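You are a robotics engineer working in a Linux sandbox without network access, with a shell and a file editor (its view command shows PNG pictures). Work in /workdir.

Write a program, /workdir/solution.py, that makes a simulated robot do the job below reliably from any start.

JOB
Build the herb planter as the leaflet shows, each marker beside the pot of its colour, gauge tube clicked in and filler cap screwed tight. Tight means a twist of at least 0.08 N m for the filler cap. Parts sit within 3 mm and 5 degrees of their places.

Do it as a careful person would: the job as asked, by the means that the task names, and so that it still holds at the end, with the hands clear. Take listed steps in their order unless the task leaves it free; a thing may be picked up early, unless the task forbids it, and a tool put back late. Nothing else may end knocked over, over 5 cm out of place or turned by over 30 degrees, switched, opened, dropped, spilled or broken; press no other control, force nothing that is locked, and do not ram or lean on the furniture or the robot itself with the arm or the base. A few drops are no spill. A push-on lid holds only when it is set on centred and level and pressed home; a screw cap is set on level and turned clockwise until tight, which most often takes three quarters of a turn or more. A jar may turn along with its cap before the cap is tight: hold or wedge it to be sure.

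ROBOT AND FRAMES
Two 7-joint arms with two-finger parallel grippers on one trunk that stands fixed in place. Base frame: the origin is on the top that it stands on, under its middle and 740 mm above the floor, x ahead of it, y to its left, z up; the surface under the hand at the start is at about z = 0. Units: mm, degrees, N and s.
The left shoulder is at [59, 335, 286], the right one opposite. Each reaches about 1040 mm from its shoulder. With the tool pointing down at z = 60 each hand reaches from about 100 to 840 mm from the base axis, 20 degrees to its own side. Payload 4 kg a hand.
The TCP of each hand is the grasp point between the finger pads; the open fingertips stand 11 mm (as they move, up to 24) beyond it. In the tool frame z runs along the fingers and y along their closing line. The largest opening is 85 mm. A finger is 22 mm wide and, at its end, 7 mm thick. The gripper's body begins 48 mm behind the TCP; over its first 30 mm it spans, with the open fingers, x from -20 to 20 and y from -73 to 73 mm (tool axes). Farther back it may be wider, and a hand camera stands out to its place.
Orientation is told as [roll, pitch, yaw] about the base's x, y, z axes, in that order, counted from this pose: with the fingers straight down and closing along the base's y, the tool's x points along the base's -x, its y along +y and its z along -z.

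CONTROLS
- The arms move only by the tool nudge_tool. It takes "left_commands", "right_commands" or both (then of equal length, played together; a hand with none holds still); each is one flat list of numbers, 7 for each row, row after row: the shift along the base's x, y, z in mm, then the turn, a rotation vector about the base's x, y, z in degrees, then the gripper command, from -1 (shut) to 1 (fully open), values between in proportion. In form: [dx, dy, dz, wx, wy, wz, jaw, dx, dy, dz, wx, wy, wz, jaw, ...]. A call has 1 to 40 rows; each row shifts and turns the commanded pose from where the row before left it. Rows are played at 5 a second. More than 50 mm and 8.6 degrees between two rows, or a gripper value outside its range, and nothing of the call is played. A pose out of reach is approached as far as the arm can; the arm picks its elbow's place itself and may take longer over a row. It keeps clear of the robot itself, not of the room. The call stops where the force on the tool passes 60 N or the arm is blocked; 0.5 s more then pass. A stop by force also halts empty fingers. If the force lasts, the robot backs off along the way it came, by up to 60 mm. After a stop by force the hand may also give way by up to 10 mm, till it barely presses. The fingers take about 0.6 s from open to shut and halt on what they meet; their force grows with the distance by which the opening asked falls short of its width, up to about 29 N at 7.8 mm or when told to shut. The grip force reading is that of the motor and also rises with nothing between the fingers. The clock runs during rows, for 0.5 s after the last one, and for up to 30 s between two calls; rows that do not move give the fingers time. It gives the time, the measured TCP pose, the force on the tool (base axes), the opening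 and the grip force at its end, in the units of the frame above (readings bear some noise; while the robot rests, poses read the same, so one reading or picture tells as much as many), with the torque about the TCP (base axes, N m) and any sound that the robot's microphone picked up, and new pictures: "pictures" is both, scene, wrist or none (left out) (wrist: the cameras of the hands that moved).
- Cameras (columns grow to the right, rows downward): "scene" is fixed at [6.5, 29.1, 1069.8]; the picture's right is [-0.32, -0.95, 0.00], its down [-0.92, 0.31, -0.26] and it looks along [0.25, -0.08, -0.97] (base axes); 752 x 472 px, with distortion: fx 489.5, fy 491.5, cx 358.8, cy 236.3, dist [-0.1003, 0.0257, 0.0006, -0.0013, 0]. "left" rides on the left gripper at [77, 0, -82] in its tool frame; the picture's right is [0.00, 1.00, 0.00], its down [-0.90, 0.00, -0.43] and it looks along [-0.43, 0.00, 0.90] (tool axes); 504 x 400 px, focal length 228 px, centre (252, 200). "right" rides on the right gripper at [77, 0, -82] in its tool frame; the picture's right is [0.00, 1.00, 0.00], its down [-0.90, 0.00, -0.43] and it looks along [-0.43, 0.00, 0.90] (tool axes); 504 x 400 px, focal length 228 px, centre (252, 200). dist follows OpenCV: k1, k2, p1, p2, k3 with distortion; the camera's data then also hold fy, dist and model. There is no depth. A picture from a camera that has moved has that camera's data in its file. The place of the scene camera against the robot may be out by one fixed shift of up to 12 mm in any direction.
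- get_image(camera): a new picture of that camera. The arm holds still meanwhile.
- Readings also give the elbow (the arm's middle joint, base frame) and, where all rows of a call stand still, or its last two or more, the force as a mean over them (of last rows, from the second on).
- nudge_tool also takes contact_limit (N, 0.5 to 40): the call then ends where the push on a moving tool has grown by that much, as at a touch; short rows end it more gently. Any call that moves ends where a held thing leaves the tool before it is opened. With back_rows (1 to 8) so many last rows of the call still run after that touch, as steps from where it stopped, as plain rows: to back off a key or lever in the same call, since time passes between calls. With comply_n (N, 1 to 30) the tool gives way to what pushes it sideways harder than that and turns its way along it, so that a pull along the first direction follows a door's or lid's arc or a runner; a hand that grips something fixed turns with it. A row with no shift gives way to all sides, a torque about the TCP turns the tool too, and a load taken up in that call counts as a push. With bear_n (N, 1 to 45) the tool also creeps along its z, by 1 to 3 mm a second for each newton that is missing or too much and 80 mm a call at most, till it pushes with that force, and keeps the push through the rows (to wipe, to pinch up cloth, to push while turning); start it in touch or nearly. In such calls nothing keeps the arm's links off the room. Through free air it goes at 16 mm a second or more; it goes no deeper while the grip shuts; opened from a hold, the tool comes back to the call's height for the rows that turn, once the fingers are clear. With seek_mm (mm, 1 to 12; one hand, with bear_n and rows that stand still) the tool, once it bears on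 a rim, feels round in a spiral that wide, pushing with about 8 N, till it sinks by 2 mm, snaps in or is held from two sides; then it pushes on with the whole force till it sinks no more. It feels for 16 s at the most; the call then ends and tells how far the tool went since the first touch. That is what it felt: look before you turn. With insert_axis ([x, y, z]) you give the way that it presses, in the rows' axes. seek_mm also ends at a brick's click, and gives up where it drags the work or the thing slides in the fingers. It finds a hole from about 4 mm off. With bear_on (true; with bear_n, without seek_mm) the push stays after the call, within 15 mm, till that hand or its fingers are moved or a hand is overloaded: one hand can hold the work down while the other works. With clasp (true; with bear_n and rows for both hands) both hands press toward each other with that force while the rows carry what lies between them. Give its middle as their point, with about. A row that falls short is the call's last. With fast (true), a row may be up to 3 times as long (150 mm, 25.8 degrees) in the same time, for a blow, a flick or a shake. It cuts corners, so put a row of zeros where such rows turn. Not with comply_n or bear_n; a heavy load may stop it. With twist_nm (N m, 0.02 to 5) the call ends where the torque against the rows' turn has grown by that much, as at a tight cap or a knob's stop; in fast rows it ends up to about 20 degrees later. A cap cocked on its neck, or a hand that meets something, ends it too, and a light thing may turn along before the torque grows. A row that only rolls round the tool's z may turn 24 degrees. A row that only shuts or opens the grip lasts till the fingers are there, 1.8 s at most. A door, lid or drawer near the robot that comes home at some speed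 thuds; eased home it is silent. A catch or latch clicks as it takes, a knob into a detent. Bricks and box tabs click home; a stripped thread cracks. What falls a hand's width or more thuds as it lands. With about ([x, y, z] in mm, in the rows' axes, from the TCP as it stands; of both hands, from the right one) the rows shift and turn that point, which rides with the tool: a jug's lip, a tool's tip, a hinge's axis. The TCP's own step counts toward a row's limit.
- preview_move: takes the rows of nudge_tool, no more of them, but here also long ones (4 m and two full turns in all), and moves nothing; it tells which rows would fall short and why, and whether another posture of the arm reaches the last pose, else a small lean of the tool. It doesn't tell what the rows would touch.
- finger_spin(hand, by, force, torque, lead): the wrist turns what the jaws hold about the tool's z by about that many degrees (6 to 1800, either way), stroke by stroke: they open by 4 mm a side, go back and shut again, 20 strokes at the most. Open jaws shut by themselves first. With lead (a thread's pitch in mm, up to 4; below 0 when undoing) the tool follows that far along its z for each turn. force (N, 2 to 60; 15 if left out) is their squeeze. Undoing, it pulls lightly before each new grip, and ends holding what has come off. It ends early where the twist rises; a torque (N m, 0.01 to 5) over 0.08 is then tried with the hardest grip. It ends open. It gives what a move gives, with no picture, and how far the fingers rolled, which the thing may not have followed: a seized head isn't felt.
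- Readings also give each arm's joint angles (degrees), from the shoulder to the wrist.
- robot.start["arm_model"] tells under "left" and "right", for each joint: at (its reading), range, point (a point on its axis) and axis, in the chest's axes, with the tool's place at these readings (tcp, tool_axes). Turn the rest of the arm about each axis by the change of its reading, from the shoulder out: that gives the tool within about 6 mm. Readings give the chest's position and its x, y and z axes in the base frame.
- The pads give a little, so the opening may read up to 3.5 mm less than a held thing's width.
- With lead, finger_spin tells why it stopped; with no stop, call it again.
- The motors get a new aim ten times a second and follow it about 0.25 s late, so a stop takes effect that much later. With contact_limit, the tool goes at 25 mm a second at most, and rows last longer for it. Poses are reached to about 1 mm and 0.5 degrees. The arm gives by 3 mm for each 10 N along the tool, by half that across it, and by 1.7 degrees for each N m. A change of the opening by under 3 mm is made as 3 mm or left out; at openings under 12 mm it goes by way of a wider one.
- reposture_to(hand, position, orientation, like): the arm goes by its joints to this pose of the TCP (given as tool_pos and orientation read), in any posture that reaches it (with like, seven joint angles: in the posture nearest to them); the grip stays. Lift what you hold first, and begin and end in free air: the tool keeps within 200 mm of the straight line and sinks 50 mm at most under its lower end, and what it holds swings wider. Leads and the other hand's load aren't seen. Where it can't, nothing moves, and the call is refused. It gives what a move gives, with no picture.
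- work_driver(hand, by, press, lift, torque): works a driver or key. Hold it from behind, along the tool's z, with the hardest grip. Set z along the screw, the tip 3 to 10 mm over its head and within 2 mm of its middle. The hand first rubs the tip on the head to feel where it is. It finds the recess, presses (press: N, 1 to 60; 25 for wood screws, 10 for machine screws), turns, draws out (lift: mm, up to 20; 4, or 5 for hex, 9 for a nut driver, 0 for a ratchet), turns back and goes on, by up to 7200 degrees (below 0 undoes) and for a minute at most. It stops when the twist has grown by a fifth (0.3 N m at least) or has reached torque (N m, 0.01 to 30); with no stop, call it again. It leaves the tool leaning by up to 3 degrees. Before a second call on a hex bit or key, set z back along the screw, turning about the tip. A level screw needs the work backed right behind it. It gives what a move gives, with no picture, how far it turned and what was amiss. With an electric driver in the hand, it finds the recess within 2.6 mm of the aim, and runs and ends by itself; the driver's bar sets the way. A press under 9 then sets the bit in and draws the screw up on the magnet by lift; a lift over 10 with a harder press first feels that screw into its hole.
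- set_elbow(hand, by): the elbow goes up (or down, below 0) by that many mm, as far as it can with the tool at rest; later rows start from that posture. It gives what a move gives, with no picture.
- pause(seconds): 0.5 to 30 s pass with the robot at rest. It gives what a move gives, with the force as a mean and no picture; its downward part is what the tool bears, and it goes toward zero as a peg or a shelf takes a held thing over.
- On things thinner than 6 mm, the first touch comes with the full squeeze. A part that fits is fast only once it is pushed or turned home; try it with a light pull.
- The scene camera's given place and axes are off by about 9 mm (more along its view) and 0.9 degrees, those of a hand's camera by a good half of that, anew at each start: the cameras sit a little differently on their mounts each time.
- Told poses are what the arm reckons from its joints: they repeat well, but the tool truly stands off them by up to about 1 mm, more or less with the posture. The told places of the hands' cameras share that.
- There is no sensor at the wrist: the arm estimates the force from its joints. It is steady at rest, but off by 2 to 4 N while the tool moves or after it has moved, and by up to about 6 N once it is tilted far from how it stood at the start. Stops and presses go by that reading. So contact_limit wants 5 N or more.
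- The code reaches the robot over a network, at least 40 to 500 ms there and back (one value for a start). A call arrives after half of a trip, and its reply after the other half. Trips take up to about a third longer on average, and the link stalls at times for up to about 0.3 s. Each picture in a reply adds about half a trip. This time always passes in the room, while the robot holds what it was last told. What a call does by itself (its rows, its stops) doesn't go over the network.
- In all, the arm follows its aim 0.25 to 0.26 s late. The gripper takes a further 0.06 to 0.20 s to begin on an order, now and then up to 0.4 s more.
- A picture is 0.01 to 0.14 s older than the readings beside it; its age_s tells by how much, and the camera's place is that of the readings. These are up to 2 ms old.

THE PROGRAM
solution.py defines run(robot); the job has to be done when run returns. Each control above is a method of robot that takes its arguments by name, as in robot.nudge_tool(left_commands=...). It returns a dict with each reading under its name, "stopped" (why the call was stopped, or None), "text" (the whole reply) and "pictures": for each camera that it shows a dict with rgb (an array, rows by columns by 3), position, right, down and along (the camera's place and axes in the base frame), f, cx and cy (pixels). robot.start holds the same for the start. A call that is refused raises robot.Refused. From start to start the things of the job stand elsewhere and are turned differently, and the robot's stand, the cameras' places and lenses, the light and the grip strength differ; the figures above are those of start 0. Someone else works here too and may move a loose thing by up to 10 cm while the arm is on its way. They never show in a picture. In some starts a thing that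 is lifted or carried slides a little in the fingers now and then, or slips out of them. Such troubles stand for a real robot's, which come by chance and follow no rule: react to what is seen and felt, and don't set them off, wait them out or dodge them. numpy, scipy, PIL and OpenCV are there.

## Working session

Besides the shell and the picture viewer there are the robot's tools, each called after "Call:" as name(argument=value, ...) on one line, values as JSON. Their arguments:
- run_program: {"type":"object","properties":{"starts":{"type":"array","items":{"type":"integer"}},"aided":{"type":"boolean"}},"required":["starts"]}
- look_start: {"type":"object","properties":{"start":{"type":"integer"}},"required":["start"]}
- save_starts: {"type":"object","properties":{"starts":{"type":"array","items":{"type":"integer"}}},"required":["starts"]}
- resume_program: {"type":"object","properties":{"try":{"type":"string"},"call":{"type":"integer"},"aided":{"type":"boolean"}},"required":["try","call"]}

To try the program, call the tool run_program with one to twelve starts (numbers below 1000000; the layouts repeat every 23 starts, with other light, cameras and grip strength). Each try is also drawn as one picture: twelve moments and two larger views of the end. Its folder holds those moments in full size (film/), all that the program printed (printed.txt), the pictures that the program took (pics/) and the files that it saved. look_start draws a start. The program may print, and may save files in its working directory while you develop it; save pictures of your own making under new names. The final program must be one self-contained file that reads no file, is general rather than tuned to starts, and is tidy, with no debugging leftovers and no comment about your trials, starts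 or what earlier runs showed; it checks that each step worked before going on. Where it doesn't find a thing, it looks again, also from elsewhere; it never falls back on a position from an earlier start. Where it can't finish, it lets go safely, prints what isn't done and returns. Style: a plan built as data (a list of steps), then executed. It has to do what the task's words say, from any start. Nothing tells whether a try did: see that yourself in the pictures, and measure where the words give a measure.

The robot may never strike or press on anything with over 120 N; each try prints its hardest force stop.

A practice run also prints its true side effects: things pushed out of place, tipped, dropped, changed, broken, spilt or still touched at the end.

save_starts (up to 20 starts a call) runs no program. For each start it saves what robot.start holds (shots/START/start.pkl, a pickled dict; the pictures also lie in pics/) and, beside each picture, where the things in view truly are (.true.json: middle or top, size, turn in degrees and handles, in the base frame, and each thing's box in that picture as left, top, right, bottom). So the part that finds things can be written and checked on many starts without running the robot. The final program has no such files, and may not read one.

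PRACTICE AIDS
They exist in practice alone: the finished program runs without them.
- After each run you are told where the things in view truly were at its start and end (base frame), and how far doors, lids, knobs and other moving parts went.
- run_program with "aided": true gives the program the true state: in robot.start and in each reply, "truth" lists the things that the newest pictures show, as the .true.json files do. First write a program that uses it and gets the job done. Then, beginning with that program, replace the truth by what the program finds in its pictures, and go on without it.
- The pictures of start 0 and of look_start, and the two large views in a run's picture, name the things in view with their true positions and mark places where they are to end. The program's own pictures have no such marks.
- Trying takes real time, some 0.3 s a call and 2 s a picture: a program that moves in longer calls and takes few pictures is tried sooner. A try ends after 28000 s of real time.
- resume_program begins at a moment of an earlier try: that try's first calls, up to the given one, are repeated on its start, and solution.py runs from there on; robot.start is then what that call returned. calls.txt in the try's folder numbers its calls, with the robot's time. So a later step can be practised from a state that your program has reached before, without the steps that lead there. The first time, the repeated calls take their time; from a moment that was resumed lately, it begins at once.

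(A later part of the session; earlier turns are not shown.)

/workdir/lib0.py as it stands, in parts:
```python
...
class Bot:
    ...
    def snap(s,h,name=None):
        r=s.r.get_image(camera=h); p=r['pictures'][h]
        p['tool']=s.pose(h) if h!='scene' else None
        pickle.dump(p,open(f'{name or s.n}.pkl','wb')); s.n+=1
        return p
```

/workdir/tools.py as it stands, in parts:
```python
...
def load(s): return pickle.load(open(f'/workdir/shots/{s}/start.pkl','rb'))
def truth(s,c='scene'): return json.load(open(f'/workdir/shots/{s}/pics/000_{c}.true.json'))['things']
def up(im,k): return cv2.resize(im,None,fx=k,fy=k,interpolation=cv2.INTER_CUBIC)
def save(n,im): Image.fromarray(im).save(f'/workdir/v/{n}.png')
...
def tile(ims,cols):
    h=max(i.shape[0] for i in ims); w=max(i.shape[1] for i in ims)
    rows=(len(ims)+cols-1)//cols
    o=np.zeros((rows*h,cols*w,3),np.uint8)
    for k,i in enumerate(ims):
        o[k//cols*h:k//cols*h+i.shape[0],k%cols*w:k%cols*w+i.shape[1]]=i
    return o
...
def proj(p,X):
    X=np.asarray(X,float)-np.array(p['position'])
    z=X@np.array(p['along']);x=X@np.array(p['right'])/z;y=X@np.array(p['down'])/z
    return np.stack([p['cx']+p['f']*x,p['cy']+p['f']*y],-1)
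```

```bash
cd /workdir; ls runs/003_start0 runs/003_start0/*/ | head -90; head -40 runs/003_start0/printed.txt; cat runs/003_start0/calls.txt | head
```

```text
runs/003_start0:
all.pkl
calls.txt
film
film.png
l_110_150.pkl
l_110_250.pkl
l_110_350.pkl
l_110_50.pkl
l_190_150.pkl
l_190_250.pkl
l_190_350.pkl
l_190_50.pkl
l_270_150.pkl
l_270_250.pkl
l_270_350.pkl
l_270_50.pkl
pics
printed.txt
solution.py
x.pkl

runs/003_start0/film/:
00_0s.png
01_6s.png
02_11s.png
03_11s.png
04_18s.png
05_24s.png
06_30s.png
07_36s.png
08_41s.png
09_41s.png
10_42s.png
11_43s.png

runs/003_start0/pics/:
000_left.json
000_left.png
000_right.json
000_right.png
000_scene.json
000_scene.png
005_right.json
005_right.png
007_right.json
007_right.png
010_right.json
010_right.png
012_right.json
012_right.png
014_right.json
014_right.png
017_right.json
017_right.png
019_right.json
019_right.png
021_right.json
021_right.png
024_right.json
024_right.png
026_right.json
026_right.png
029_right.json
029_right.png
031_right.json
031_right.png
033_right.json
033_right.png
036_right.json
036_right.png
038_right.json
038_right.png
041_right.json
041_right.png
042_scene.json
042_scene.png
left [400 350 300] -> [399.7, 350.1, 300.5] [-0.1, -0.1, 0.0] [1.1, 0.6, 0.2] 85.2 [-44.8, 9.4, -47.5, 100.9, 7.1, 72.8, 175.6] t 2.0
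right [ 380 -200  330] -> [380.0, -200.5, 330.0] [0.2, -35.2, -0.1] [-0.8, -0.5, -1.7] 85.2 [-18.3, -20.3, -40.1, 123.7, 0.6, 39.2, 155.8] t 4.0
t: 4.0
left_tool_pos: [400.0, 349.9, 300.4]
left_orientation: [-0.1, 0.0, 0.0]
left_ft_force: [1.1, 0.6, 0.0]
left_ft_torque: [-0.12, 0.0, -0.06]
left_gripper_width: 85.2
left_grip_force: 0.2
left_joint angles: [-44.7, 9.4, -47.5, 100.8, 7.2, 72.9, 175.5]
left_elbow: [100.9, 381.0, 702.0]
right_tool_pos: [380.0, -200.5, 330.0]
right_orientation: [0.2, -35.2, -0.1]
right_ft_force: [-0.8, -0.5, -1.7]
right_ft_torque: [0.5, -0.11, 0.34]
right_gripper_width: 85.2
right_grip_force: 0.0
right_joint angles: [-18.3, -20.3, -40.1, 123.7, 0.6, 39.2, 155.8]
right_elbow: [-83.9, -290.0, 678.9]
right joints allow a turn about the tool's z of: [140.0, -50.0]
chest position: [-0.2, -0.1, 285.7]
chest axes: [[1.0, -0.0001, 0.0], [0.0001, 1.0, 0.0], [0.0, 0.0, 1.0]]
right [ 441.3 -200.   323.9] -> [441.6, -199.2, 323.7] [0.2, -34.8, -0.1] [-0.8, -1.1, -0.3] 85.2 [-30.0, -9.2, -52.4, 118.6, 10.6, 35.3, 148.9] t 5.5
right [614.2 -50.  293.3] -> [614.3, -49.8, 293.1] [-0.3, -34.9, 0.1] [0.3, -0.3, -1.4] 85.2 [5.6, 34.7, -52.0, 85.8, 63.3, 60.0, 104.7] t 9.0
right [ 614.2 -150.   293.3] -> [613.6, -150.6, 293.2] [-0.2, -35.0, 0.0] [0.1, 0.4, 0.6] 85.2 [-11.5, 28.4, -55.0, 96.0, 59.5, 50.0, 112.1] t 11.0
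right [ 614.2 -250.   293.3] -> [614.8, -249.9, 293.9] [0.0, -35.1, 0.1] [0.0, -0.8, -0.8] 85.2 [-30.4, 25.2, -59.3, 101.5, 54.1, 41.4, 125.4] t 13.1
right [ 614.2 -350.   293.3] -> [614.1, -349.7, 293.1] [0.0, -35.1, 0.1] [1.7, 1.0, 0.1] 85.2 [-49.8, 27.3, -66.6, 103.0, 50.4, 37.7, 140.3] t 15.1
right [583.9 -50.  310.8] -> [583.5, -49.4, 309.9] [0.0, -34.9, 0.0] [-0.1, 0.7, -0.8] 85.2 [5.2, 30.6, -53.4, 88.7, 60.7, 60.7, 103.7] t 18.2
right [574.2 -50.  224. ] -> [574.2, -50.4, 224.4] [0.0, -34.9, 0.0] [1.4, -0.3, -1.5] 85.2 [8.8, 34.3, -47.1, 99.1, 70.4, 51.8, 89.6] t 20.3
right [ 574.2 -150.   224. ] -> [574.1, -150.1, 224.5] [0.1, -34.9, 0.0] [0.3, -0.2, -1.6] 85.2 [-7.3, 28.0, -49.1, 109.4, 70.5, 41.2, 94.9] t 22.4
right [ 574.2 -250.   224. ] -> [573.9, -249.7, 223.8] [0.0, -35.0, 0.0] [0.1, 0.7, -1.0] 85.2 [-24.8, 23.7, -50.1, 115.6, 68.1, 29.9, 106.8] t 24.5
right [ 574.2 -350.   224. ] -> [574.9, -350.3, 224.4] [0.1, -34.9, 0.0] [0.7, 0.9, -1.1] 85.2 [-45.8, 24.7, -55.8, 116.7, 62.1, 23.4, 126.0] t 26.6
right [543.9 -50.  241.5] -> [543.2, -49.9, 240.7] [-0.2, -35.3, 0.0] [1.2, 1.0, -1.1] 85.2 [9.0, 30.8, -49.4, 102.1, 68.8, 53.6, 87.7] t 29.7
right [534.2 -50.  154.8] -> [533.8, -50.0, 155.1] [-0.1, -34.8, -0.1] [0.2, 0.1, -1.5] 85.2 [14.0, 37.6, -43.3, 109.6, 82.6, 48.8, 70.6] t 31.7
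right [ 534.2 -150.   154.8] -> [534.2, -150.3, 154.8] [0.1, -35.0, -0.1] [0.7, -0.6, -1.2] 85.2 [0.7, 30.9, -41.4, 121.0, 89.9, 37.5, 69.6] t 33.9
right [ 534.2 -250.   154.8] -> [534.5, -249.7, 155.3] [0.0, -35.0, 0.0] [0.0, -0.6, 0.2] 85.2 [-15.4, 26.3, -39.6, 127.8, 100.2, 25.9, 70.9] t 36.1
right [ 534.2 -350.   154.8] -> [534.2, -349.9, 154.7] [0.0, -35.0, 0.0] [1.0, 0.0, -0.4] 85.2 [-32.5, 24.6, -36.7, 129.7, 114.1, 13.8, 72.4] t 38.2
right [503.9 -50.  172.3] -> [503.8, -49.6, 171.5] [0.0, -34.9, 0.0] [0.2, -0.2, -1.3] 85.2 [14.9, 33.9, -45.0, 112.6, 79.8, 49.9, 69.4] t 41.4
taken
right hand would fall short: row 2 (row 2: joint 7 at its end (1 is at the shoulder); short by 0.0 mm and 118.0 degrees; no clear posture reaches the last pose from here; it does with the tool turned by [24.0, -14.0, -12.0] degrees about the base axes)
1 2.0 s nudge_tool
2 4.0 s nudge_tool
3 5.5 s nudge_tool
4 5.9 s get_image
5 9.0 s nudge_tool
6 9.3 s get_image
7 11.0 s nudge_tool
8 11.3 s get_image
9 13.1 s nudge_tool
10 13.4 s get_image
```

```bash
cd /workdir; python3 -c "
from tools import *
L=lambda n: pickle.load(open(f'runs/003_start0/{n}.pkl','rb'))
f=lambda n: L(n)['rgb'][::-1,::-1].copy()
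save('a',up(f('all'),3))
save('b',tile([up(f(f'l_{s}_{y}')[100:400,90:420],2) for s in (270,) for y in (50,150,250,350)],2))
save('c',tile([up(f(f'l_{s}_{y}')[100:400,90:420],2) for s in (190,) for y in (50,150,250,350)],2))
save('d',tile([up(f(f'l_{s}_{y}')[100:400,90:420],2) for s in (110,) for y in (50,150,250,350)],2))
"
```

```text
(no output)
```

View /workdir/v/a.png

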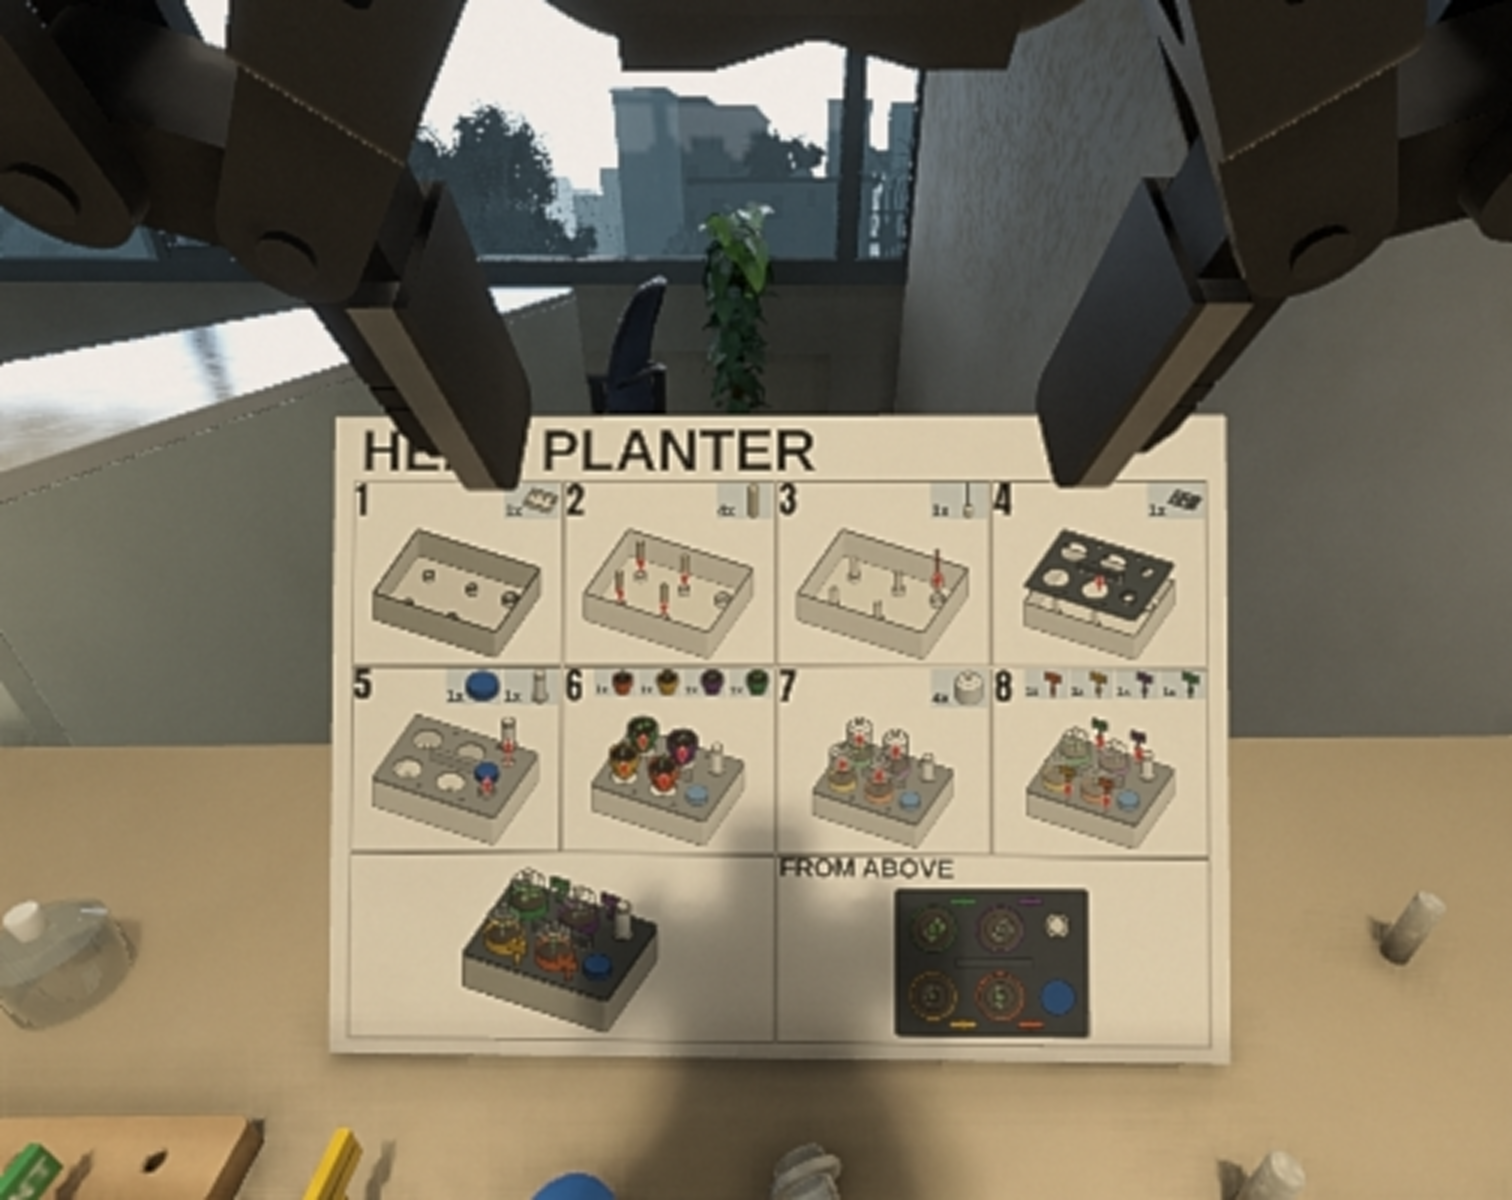

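View /workdir/v/b.png

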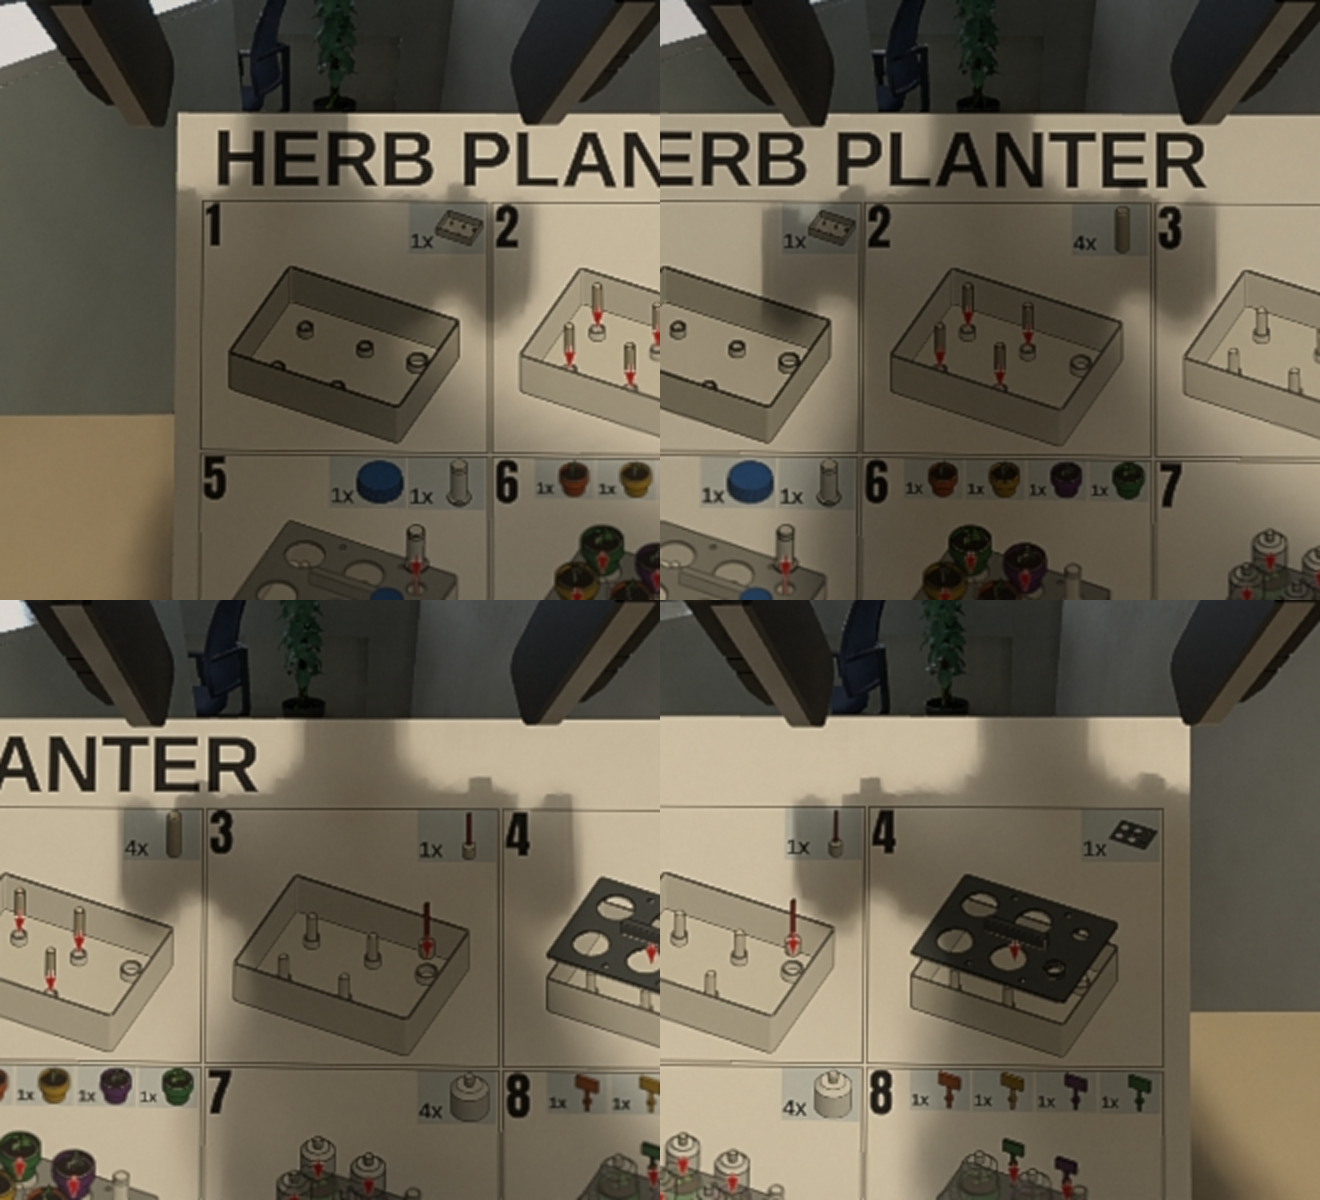

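View /workdir/v/c.png

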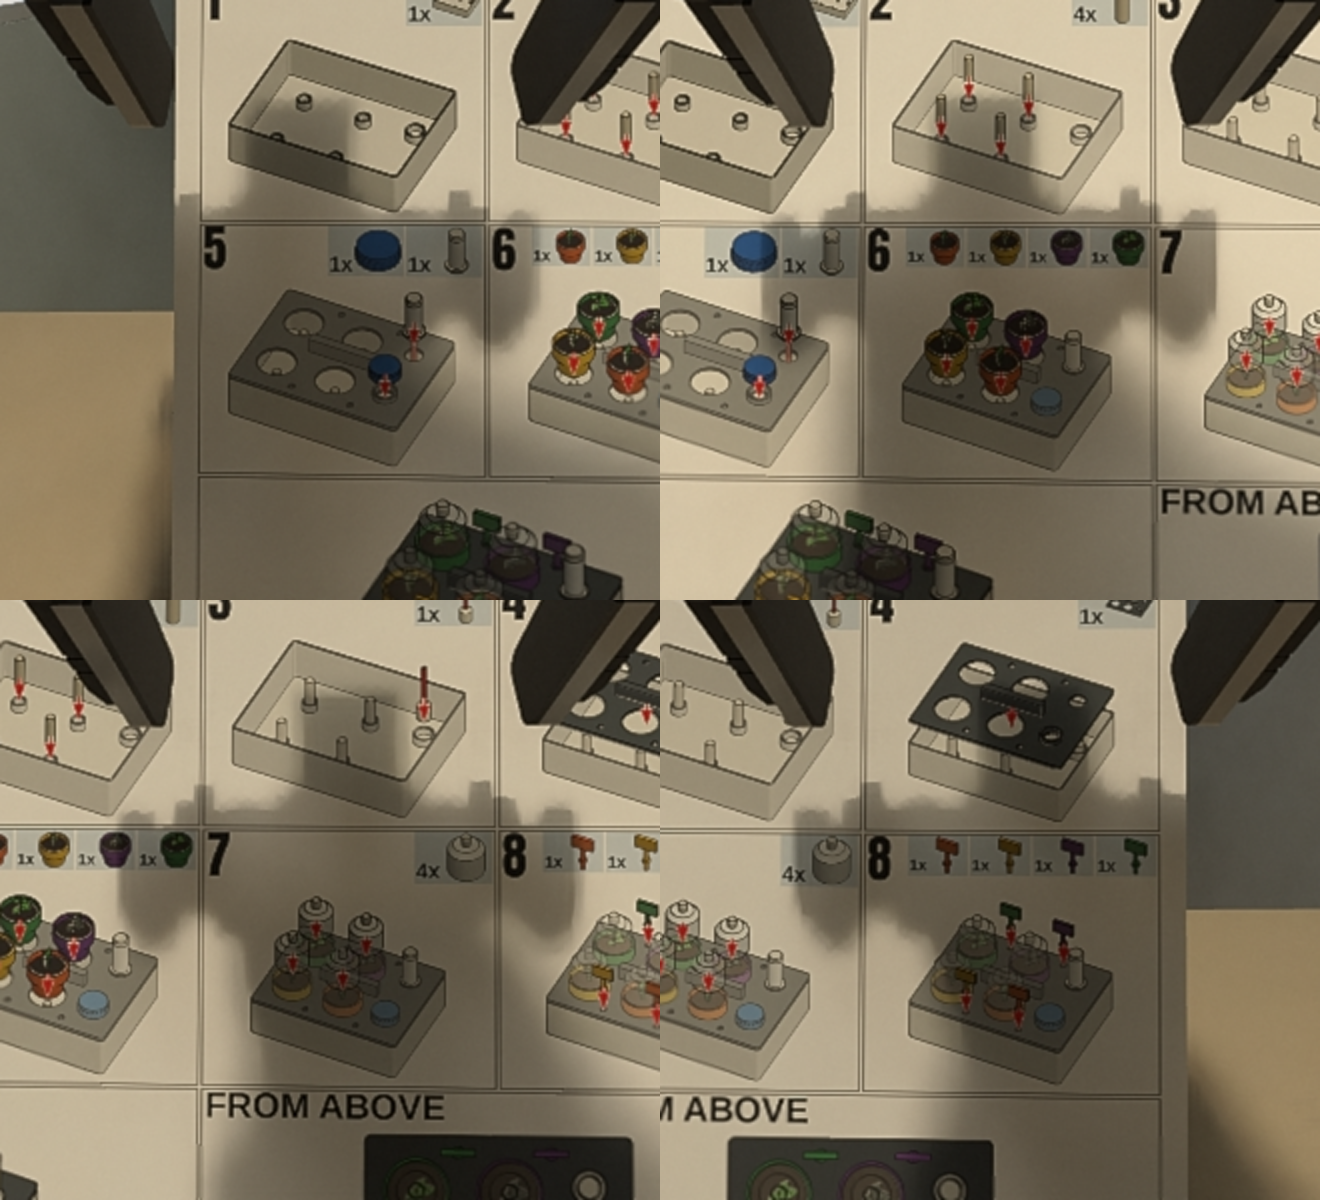

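View /workdir/v/d.png

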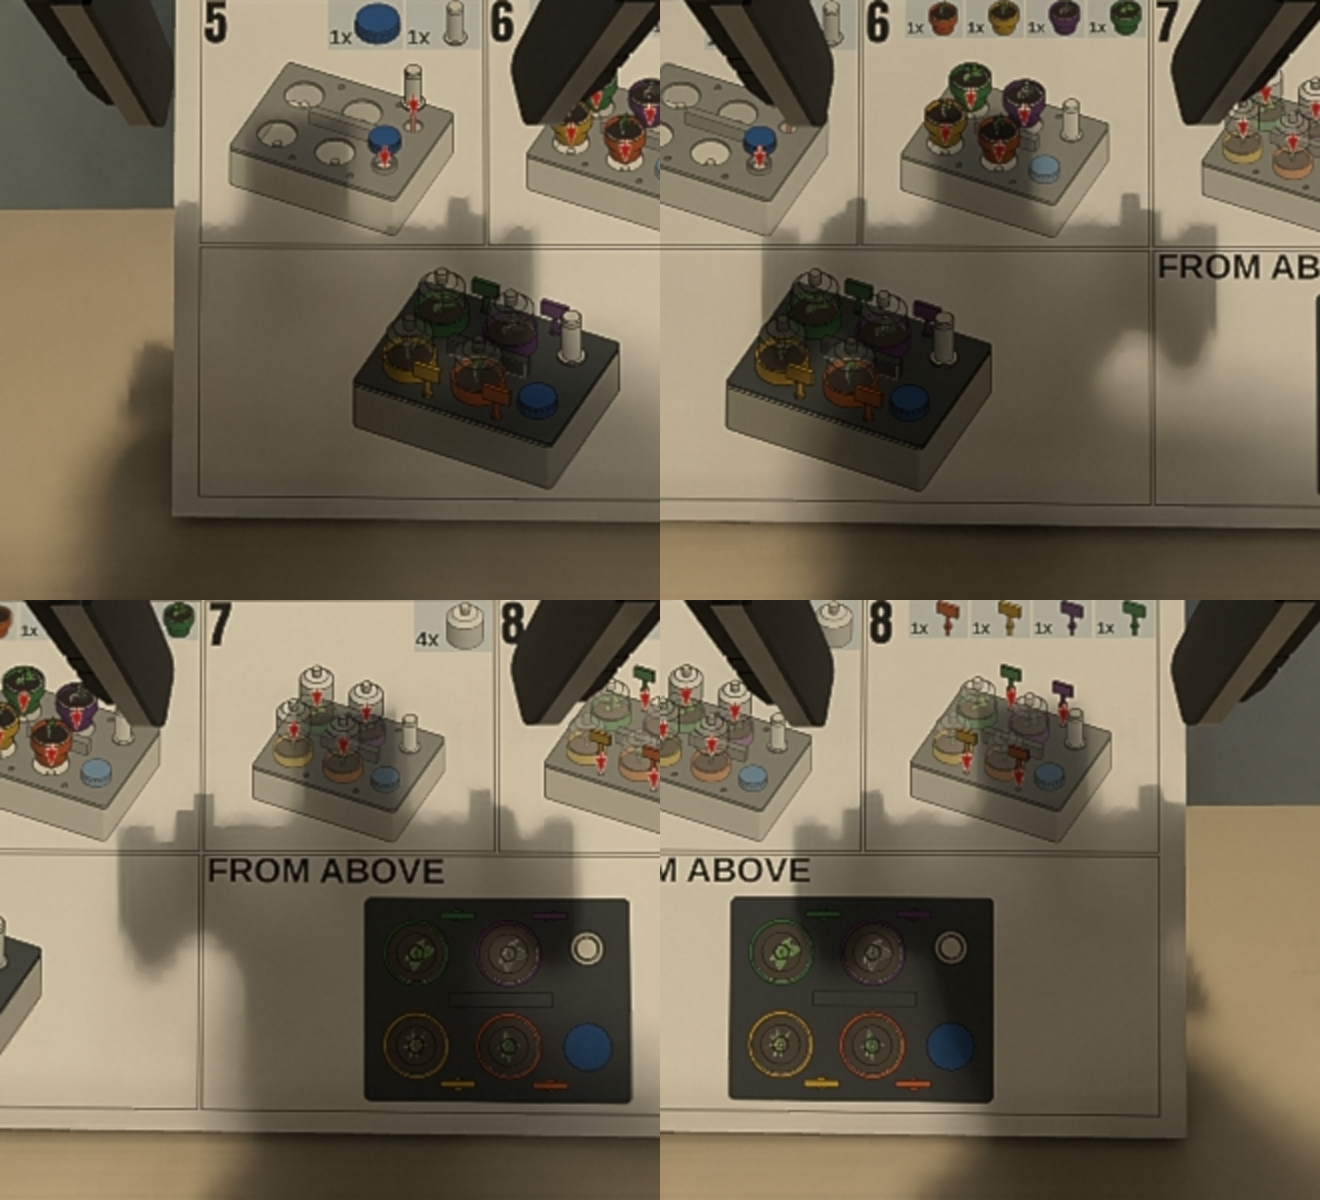

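```bash
cd /workdir; cat > a1.py <<'EOF'
from tools import *
ims=[]
for i in range(26):
    p=load(i)['pictures']['right']
    # rectify the leaflet plane
    ys,ss=np.meshgrid(np.arange(150,-450,-1.6),np.arange(330,-40,-1.6))
    X=np.stack([512+0.5*ss,ys,0.866*ss],-1)
    uv=proj(p,X).astype(np.float32)
    im=cv2.remap(p['rgb'],uv[...,0],uv[...,1],cv2.INTER_CUBIC)
    im=np.clip(255*(im/255.)**0.7,0,255).astype(np.uint8).copy()
    cv2.putText(im,str(i),(5,20),0,0.7,(255,0,0),2)
    ims.append(im)
save('a',tile(ims[:24],4))
import collections
D=collections.defaultdict(list)
for i in range(23):
    names={}
    for c in ('scene','left','right'):
        for t in truth(i,c): names[(t['name'],tuple(t['centre']))]=t
    for t in names.values(): D[t['name']].append(t['centre']+[t['tilt']]+t['size'])
for k,v in D.items():
    v=np.array(v); print(k,len(v),v.min(0),v.max(0))
EOF
python3 a1.py
```

```text
planter tank 23 [ 186. -223.   30.    0.  230.  176.   60.] [305.  56.  30.   0. 230. 176.  60.]
planter deck 23 [ 120. -591.   16.    0.  230.  176.   32.] [ 298. -164.   16.    0.  230.  176.   32.]
wick 90 [  39. -608.   23.    0.   12.   12.   45.] [624. 187.  23.   0.  12.  12.  45.]
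green herb pot 23 [283. -35.  36.   0.  58.  58.  71.] [403. 284.  36.   0.  58.  58.  71.]
clear dome 70 [  59. -151.   29.    0.   49.   49.   57.] [618. 538.  29.   0.  49.  49.  57.]
green marker 23 [379. -40.  28.   0.  30.  11.  55.] [560. 372.  33.   4.  30.  11.  55.]
purple herb pot 23 [104. -46.  36.   0.  58.  58.  71.] [314. 281.  36.   0.  58.  58.  71.]
purple marker 23 [312.  81.  28.   0.  30.  11.  55.] [675. 526.  33.   0.  30.  11.  55.]
yellow herb pot 23 [ 87. -78.  36.   0.  58.  58.  71.] [313. 235.  36.   0.  58.  58.  71.]
yellow marker 23 [ 383. -101.   10.    0.   30.   11.   55.] [565. 365.  33.  74.  30.  11.  55.]
orange herb pot 23 [235.  39.  36.   0.  58.  58.  71.] [407. 369.  36.   0.  58.  58.  71.]
orange marker 1 [577. 135.  28.   0.  30.  11.  55.] [577. 135.  28.   0.  30.  11.  55.]
```

View /workdir/v/a.png

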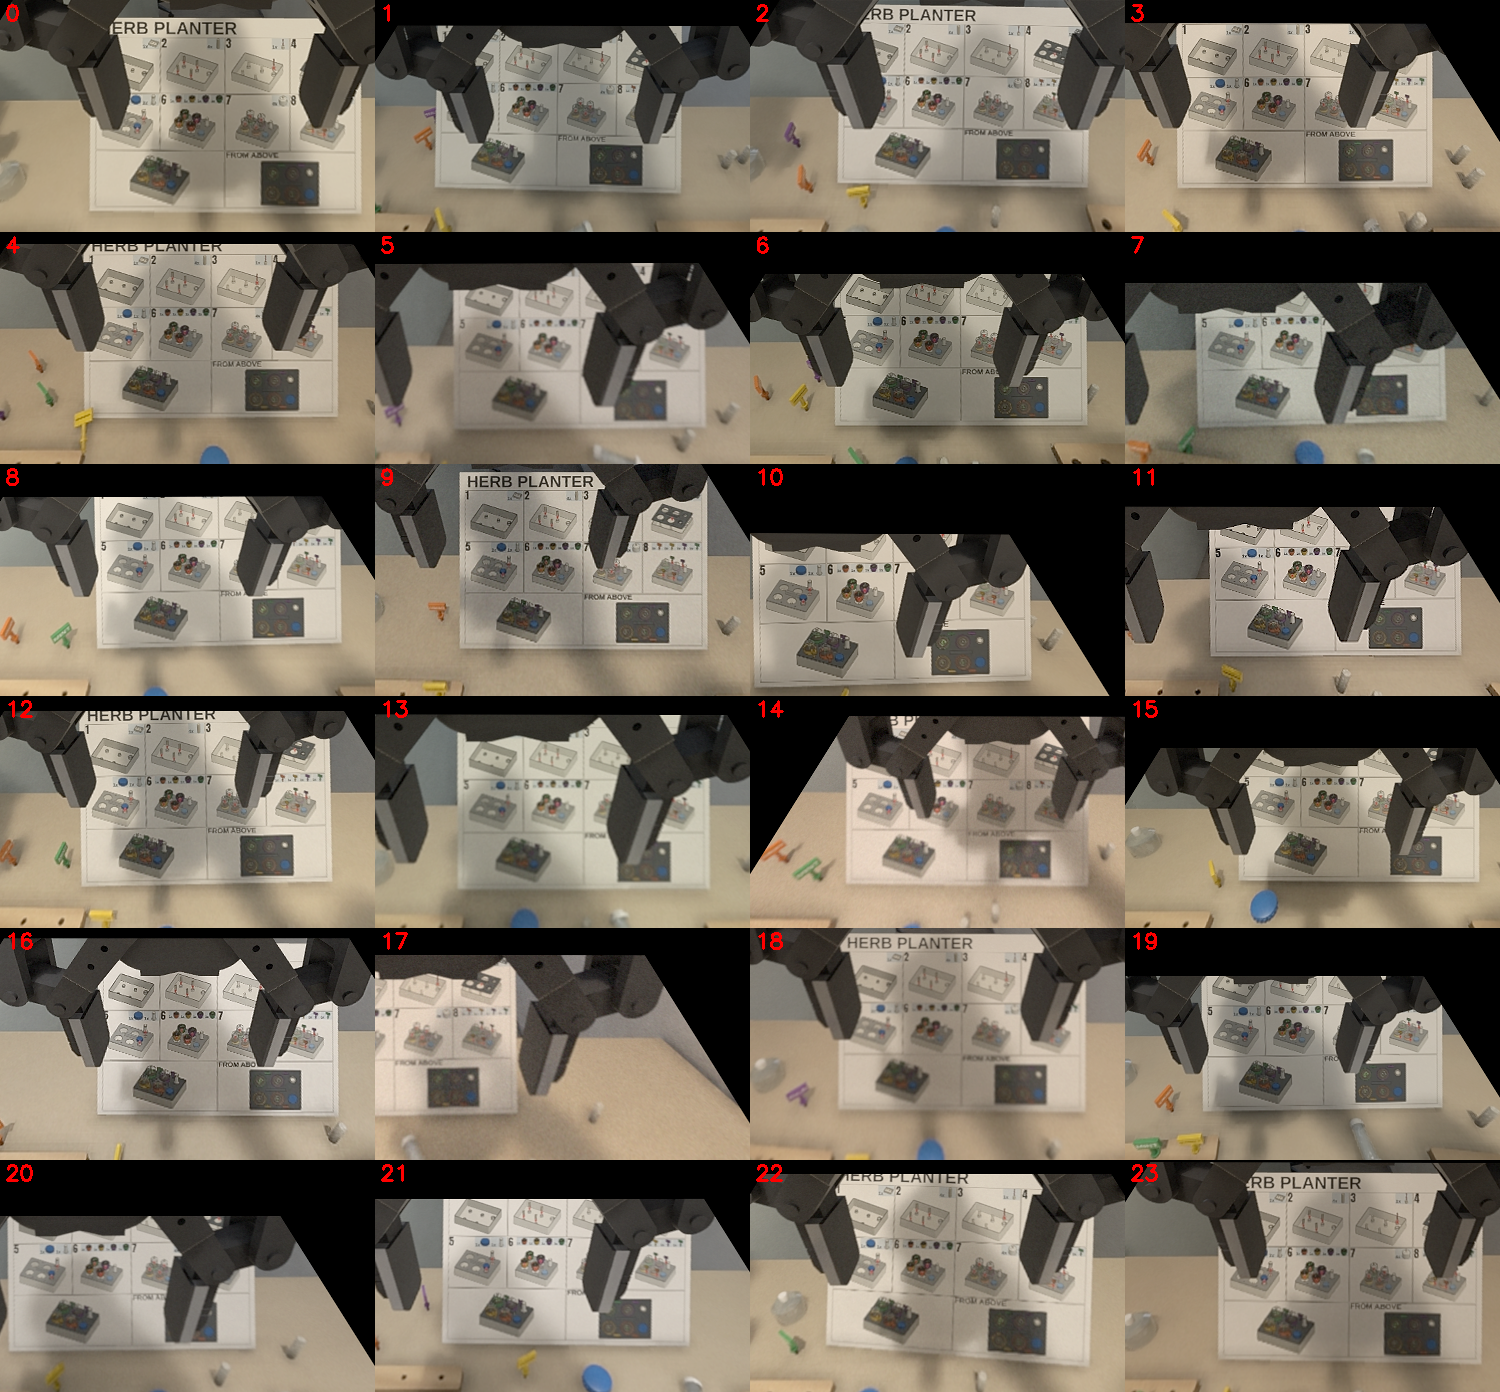

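```bash
cd /workdir; python3 -c "
from tools import *
for i in range(26):
    for t in truth(i):
        if t['tilt'] or ('marker' in t['name'] and t['centre'][2]!=28): print(i,t['name'],t['centre'],t['yaw'],t['tilt'],t['foot_top_z'])
"
cat > lib1.py <<'EOF'
import numpy as np, cv2, pickle, time, builtins
from scipy.spatial.transform import Rotation as Rot
LOG=open('log.txt','w')
def print(*a): builtins.print(*a,file=LOG,flush=True)
R0=np.diag([-1.,1,-1])
def ori(r,p,y): return Rot.from_euler('xyz',[r,p,y],degrees=True).as_matrix()@R0
def Rz(a): return Rot.from_euler('z',a,degrees=True).as_matrix()
CAM=np.array([77.,0,-82]); ALONG=np.array([-.43,0,.903])
class Bot:
    def __init__(s,robot):
        s.r=robot; s.last=robot.start; s.jaw={'left':1.,'right':1.}; s.n=0
        s.yaw={h:s.last[h+'_orientation'][2] for h in s.jaw}
        s.pit={h:s.last[h+'_orientation'][1] for h in s.jaw}
    def pose(s,h): return np.array(s.last[h+'_tool_pos'],float),ori(*s.last[h+'_orientation'])
    def play(s,h,rows,**k):
        for i in range(0,len(rows),40):
            s.last=s.r.nudge_tool(**{h+'_commands':[float(x) for r in rows[i:i+40] for x in r]},**k)
            if s.last['stopped']: print('STOP',s.last['stopped']); break
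        s.show(h)
        return s.last
    def show(s,h):
        L=s.last; print(h,L[h+'_tool_pos'],L[h+'_orientation'],'F',L[h+'_ft_force'],'w',L[h+'_gripper_width'],L[h+'_grip_force'],L[h+'_joint angles'],'t',L['t'])
    def go(s,h,p,yaw=None,pit=None,jaw=None,step=40,hold=1,**k):
        if yaw is None: yaw=s.yaw[h]
        if pit is None: pit=s.pit[h]
        if jaw is not None: s.jaw[h]=jaw
        p0,Rc=s.pose(h); d=np.array(p,float)-p0
        n=int(max(1,np.ceil(np.linalg.norm(d)/step),np.ceil(np.hypot(yaw-s.yaw[h],pit-s.pit[h])/7.5)))
        rows=[]
        for i in range(1,n+1):
            R=ori(0,s.pit[h]+(pit-s.pit[h])*i/n,s.yaw[h]+(yaw-s.yaw[h])*i/n)
            rows.append(list(d/n)+list(Rot.from_matrix(R@Rc.T).as_rotvec(degrees=True))+[s.jaw[h]]); Rc=R
        s.yaw[h]=yaw; s.pit[h]=pit
        print('go',np.round(p,1),yaw,pit)
        return s.play(h,rows+[[0]*6+[s.jaw[h]]]*hold,**k)
    def grip(s,h,w):
        s.jaw[h]=w/42.5-1
        return s.play(h,[[0]*6+[s.jaw[h]]]*2)
    def look(s,h,X,dist,yaw,pit,name):
        R=ori(0,pit,yaw); c=np.array(X)-dist*(R@ALONG)
        s.go(h,c-R@CAM,yaw,pit); return s.snap(h,name)
    def snap(s,h,name=None):
        r=s.r.get_image(camera=h); p=r['pictures'][h]; s.last=r if 'left_tool_pos' in r else s.last
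        p['tool']=s.pose(h) if h!='scene' else None; p['hand']=h
        p['poses']={k:s.pose(k) for k in s.jaw}; p['width']={k:s.last[k+'_gripper_width'] for k in s.jaw}
        pickle.dump(p,open(f'{name or s.n}.pkl','wb')); s.n+=1
        return p
EOF
cat lib1.py > solution.py; cat >> solution.py <<'EOF'
def run(robot):
    b=Bot(robot)
    b.go('left',[400,350,300])
    T=[305,-188,10]
    b.go('right',[380,-188,250])
    for k,(yaw,pit,d) in enumerate([(0,0,260),(0,25,230),(-60,0,260),(-90,-15,260),(-120,10,240),(-180,0,260),(-240,10,240),(-270,-10,260)]):
        b.look('right',T,d,yaw,pit,f'tank{k}')
    b.go('right',[360,-188,200],-180,0)
    b.look('right',[345,-250,10],150,-180,0,'tankc0')
    b.look('right',[345,-190,10],150,-180,10,'tankc1')
    b.go('right',[380,-250,200],-90,0)
    b.look('right',[450,-205,10],150,-90,0,'tube0')
    b.look('right',[450,-205,10],150,-45,0,'tube1')
    b.look('right',[450,-120,10],150,-90,0,'cap0')
    b.look('right',[450,-120,10],170,-90,-25,'cap1')
    b.go('right',[400,-400,200],-90,0)
    b.look('right',[453,-386,22],150,-90,-10,'wick0')
    b.go('right',[440,-560,200],-90,0)
    b.look('right',[440,-610,40],180,-90,0,'float0')
    b.look('right',[440,-610,40],180,-90,-25,'float1')
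    b.go('right',[400,-560,220],-180,0)
    D=[197,-535,10]
    for k,(yaw,pit,d) in enumerate([(-180,0,250),(-180,25,210),(-135,-15,230),(-225,10,220),(-270,0,240)]):
        b.look('right',D,d,yaw,pit,f'deck{k}')
    b.go('right',[400,-500,300],-180,0)
    for n,X in [('mg',[445,70,28]),('mp',[467,209,33]),('po',[358,115,45]),('do',[380,299,30])]:
        b.look('left',X,190,0,0,n+'0')
        b.look('left',X,190,90,-20,n+'1')
        b.go('left',np.array(X)+[0,0,170],90,0)
    print(b.last['text'])
EOF
```

```text
0 purple marker [467.0, 209.0, 33.0] -90.0 0 [5.0, 60.0]
1 green marker [504.0, 132.0, 32.0] 33.0 4 [4.0, 61.0]
3 green marker [423.0, 167.0, 33.0] -89.0 0 [5.0, 60.0]
4 yellow marker [517.0, 14.0, 10.0] -78.0 74 [-7.0, 28.0]
5 green marker [475.0, 135.0, 33.0] -90.0 0 [5.0, 60.0]
9 yellow marker [475.0, 31.0, 33.0] -90.0 0 [5.0, 60.0]
18 green marker [454.0, 103.0, 32.0] -11.0 4 [4.0, 61.0]
19 green marker [480.0, 77.0, 33.0] -86.0 0 [5.0, 60.0]
19 yellow marker [485.0, 23.0, 33.0] -86.0 0 [5.0, 60.0]
20 green marker [472.0, 193.0, 33.0] 52.0 0 [5.0, 60.0]
23 purple marker [467.0, 209.0, 33.0] -90.0 0 [5.0, 60.0]
24 green marker [504.0, 132.0, 32.0] 33.0 4 [4.0, 61.0]
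```

Call:
run_program(starts=[0])

```text
start 0: the program ran to its end; ended at 124 s after 72 calls; force stops 0; side effects: none; picture: runs/004_start0/film.png
truly, at the start (base frame, mm): planter tank middle [305.0, -188.0, 30.0], turned -90.0 degrees; planter deck middle [197.0, -535.0, 16.0], turned 8.0 degrees; wick middle [453.0, -386.0, 23.0], turned -138.0 degrees; green herb pot middle [358.0, -13.0, 36.0], turned -30.0 degrees; clear dome middle [221.0, 182.0, 29.0], turned 4.0 degrees; green marker middle [445.0, 70.0, 28.0], turned -3.0 degrees; wick middle [122.0, -226.0, 23.0], turned -168.0 degrees; purple herb pot middle [136.0, 125.0, 36.0], turned -27.0 degrees; clear dome middle [380.0, 299.0, 29.0], turned 30.0 degrees; purple marker middle [467.0, 209.0, 33.0], turned -90.0 degrees; wick middle [364.0, -363.0, 23.0], turned -104.0 degrees; yellow herb pot middle [112.0, -72.0, 36.0], turned -11.0 degrees; clear dome middle [554.0, 161.0, 29.0], turned 1.0 degrees; yellow marker middle [449.0, -41.0, 28.0], turned -2.0 degrees; wick middle [563.0, -534.0, 23.0], turned 101.0 degrees; orange herb pot middle [358.0, 115.0, 36.0], turned -37.0 degrees
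truly, at the end (base frame, mm): planter tank middle [305.0, -188.0, 30.0], turned -90.0 degrees; planter deck middle [197.0, -535.0, 16.0], turned 8.0 degrees; wick middle [453.0, -386.0, 23.0], turned -138.0 degrees; green herb pot middle [358.0, -13.0, 36.0], turned -30.0 degrees; clear dome middle [221.0, 182.0, 29.0], turned 4.0 degrees; green marker middle [445.0, 70.0, 28.0], turned -3.0 degrees; wick middle [122.0, -226.0, 23.0], turned -168.0 degrees; purple herb pot middle [136.0, 125.0, 36.0], turned -27.0 degrees; clear dome middle [380.0, 299.0, 29.0], turned 30.0 degrees; purple marker middle [467.0, 209.0, 33.0], turned -90.0 degrees; wick middle [364.0, -363.0, 23.0], turned -104.0 degrees; yellow herb pot middle [112.0, -72.0, 36.0], turned -11.0 degrees; clear dome middle [554.0, 161.0, 29.0], turned 1.0 degrees; yellow marker middle [449.0, -41.0, 28.0], turned -2.0 degrees; wick middle [563.0, -534.0, 23.0], turned 101.0 degrees; orange herb pot middle [358.0, 115.0, 36.0], turned -37.0 degrees
```

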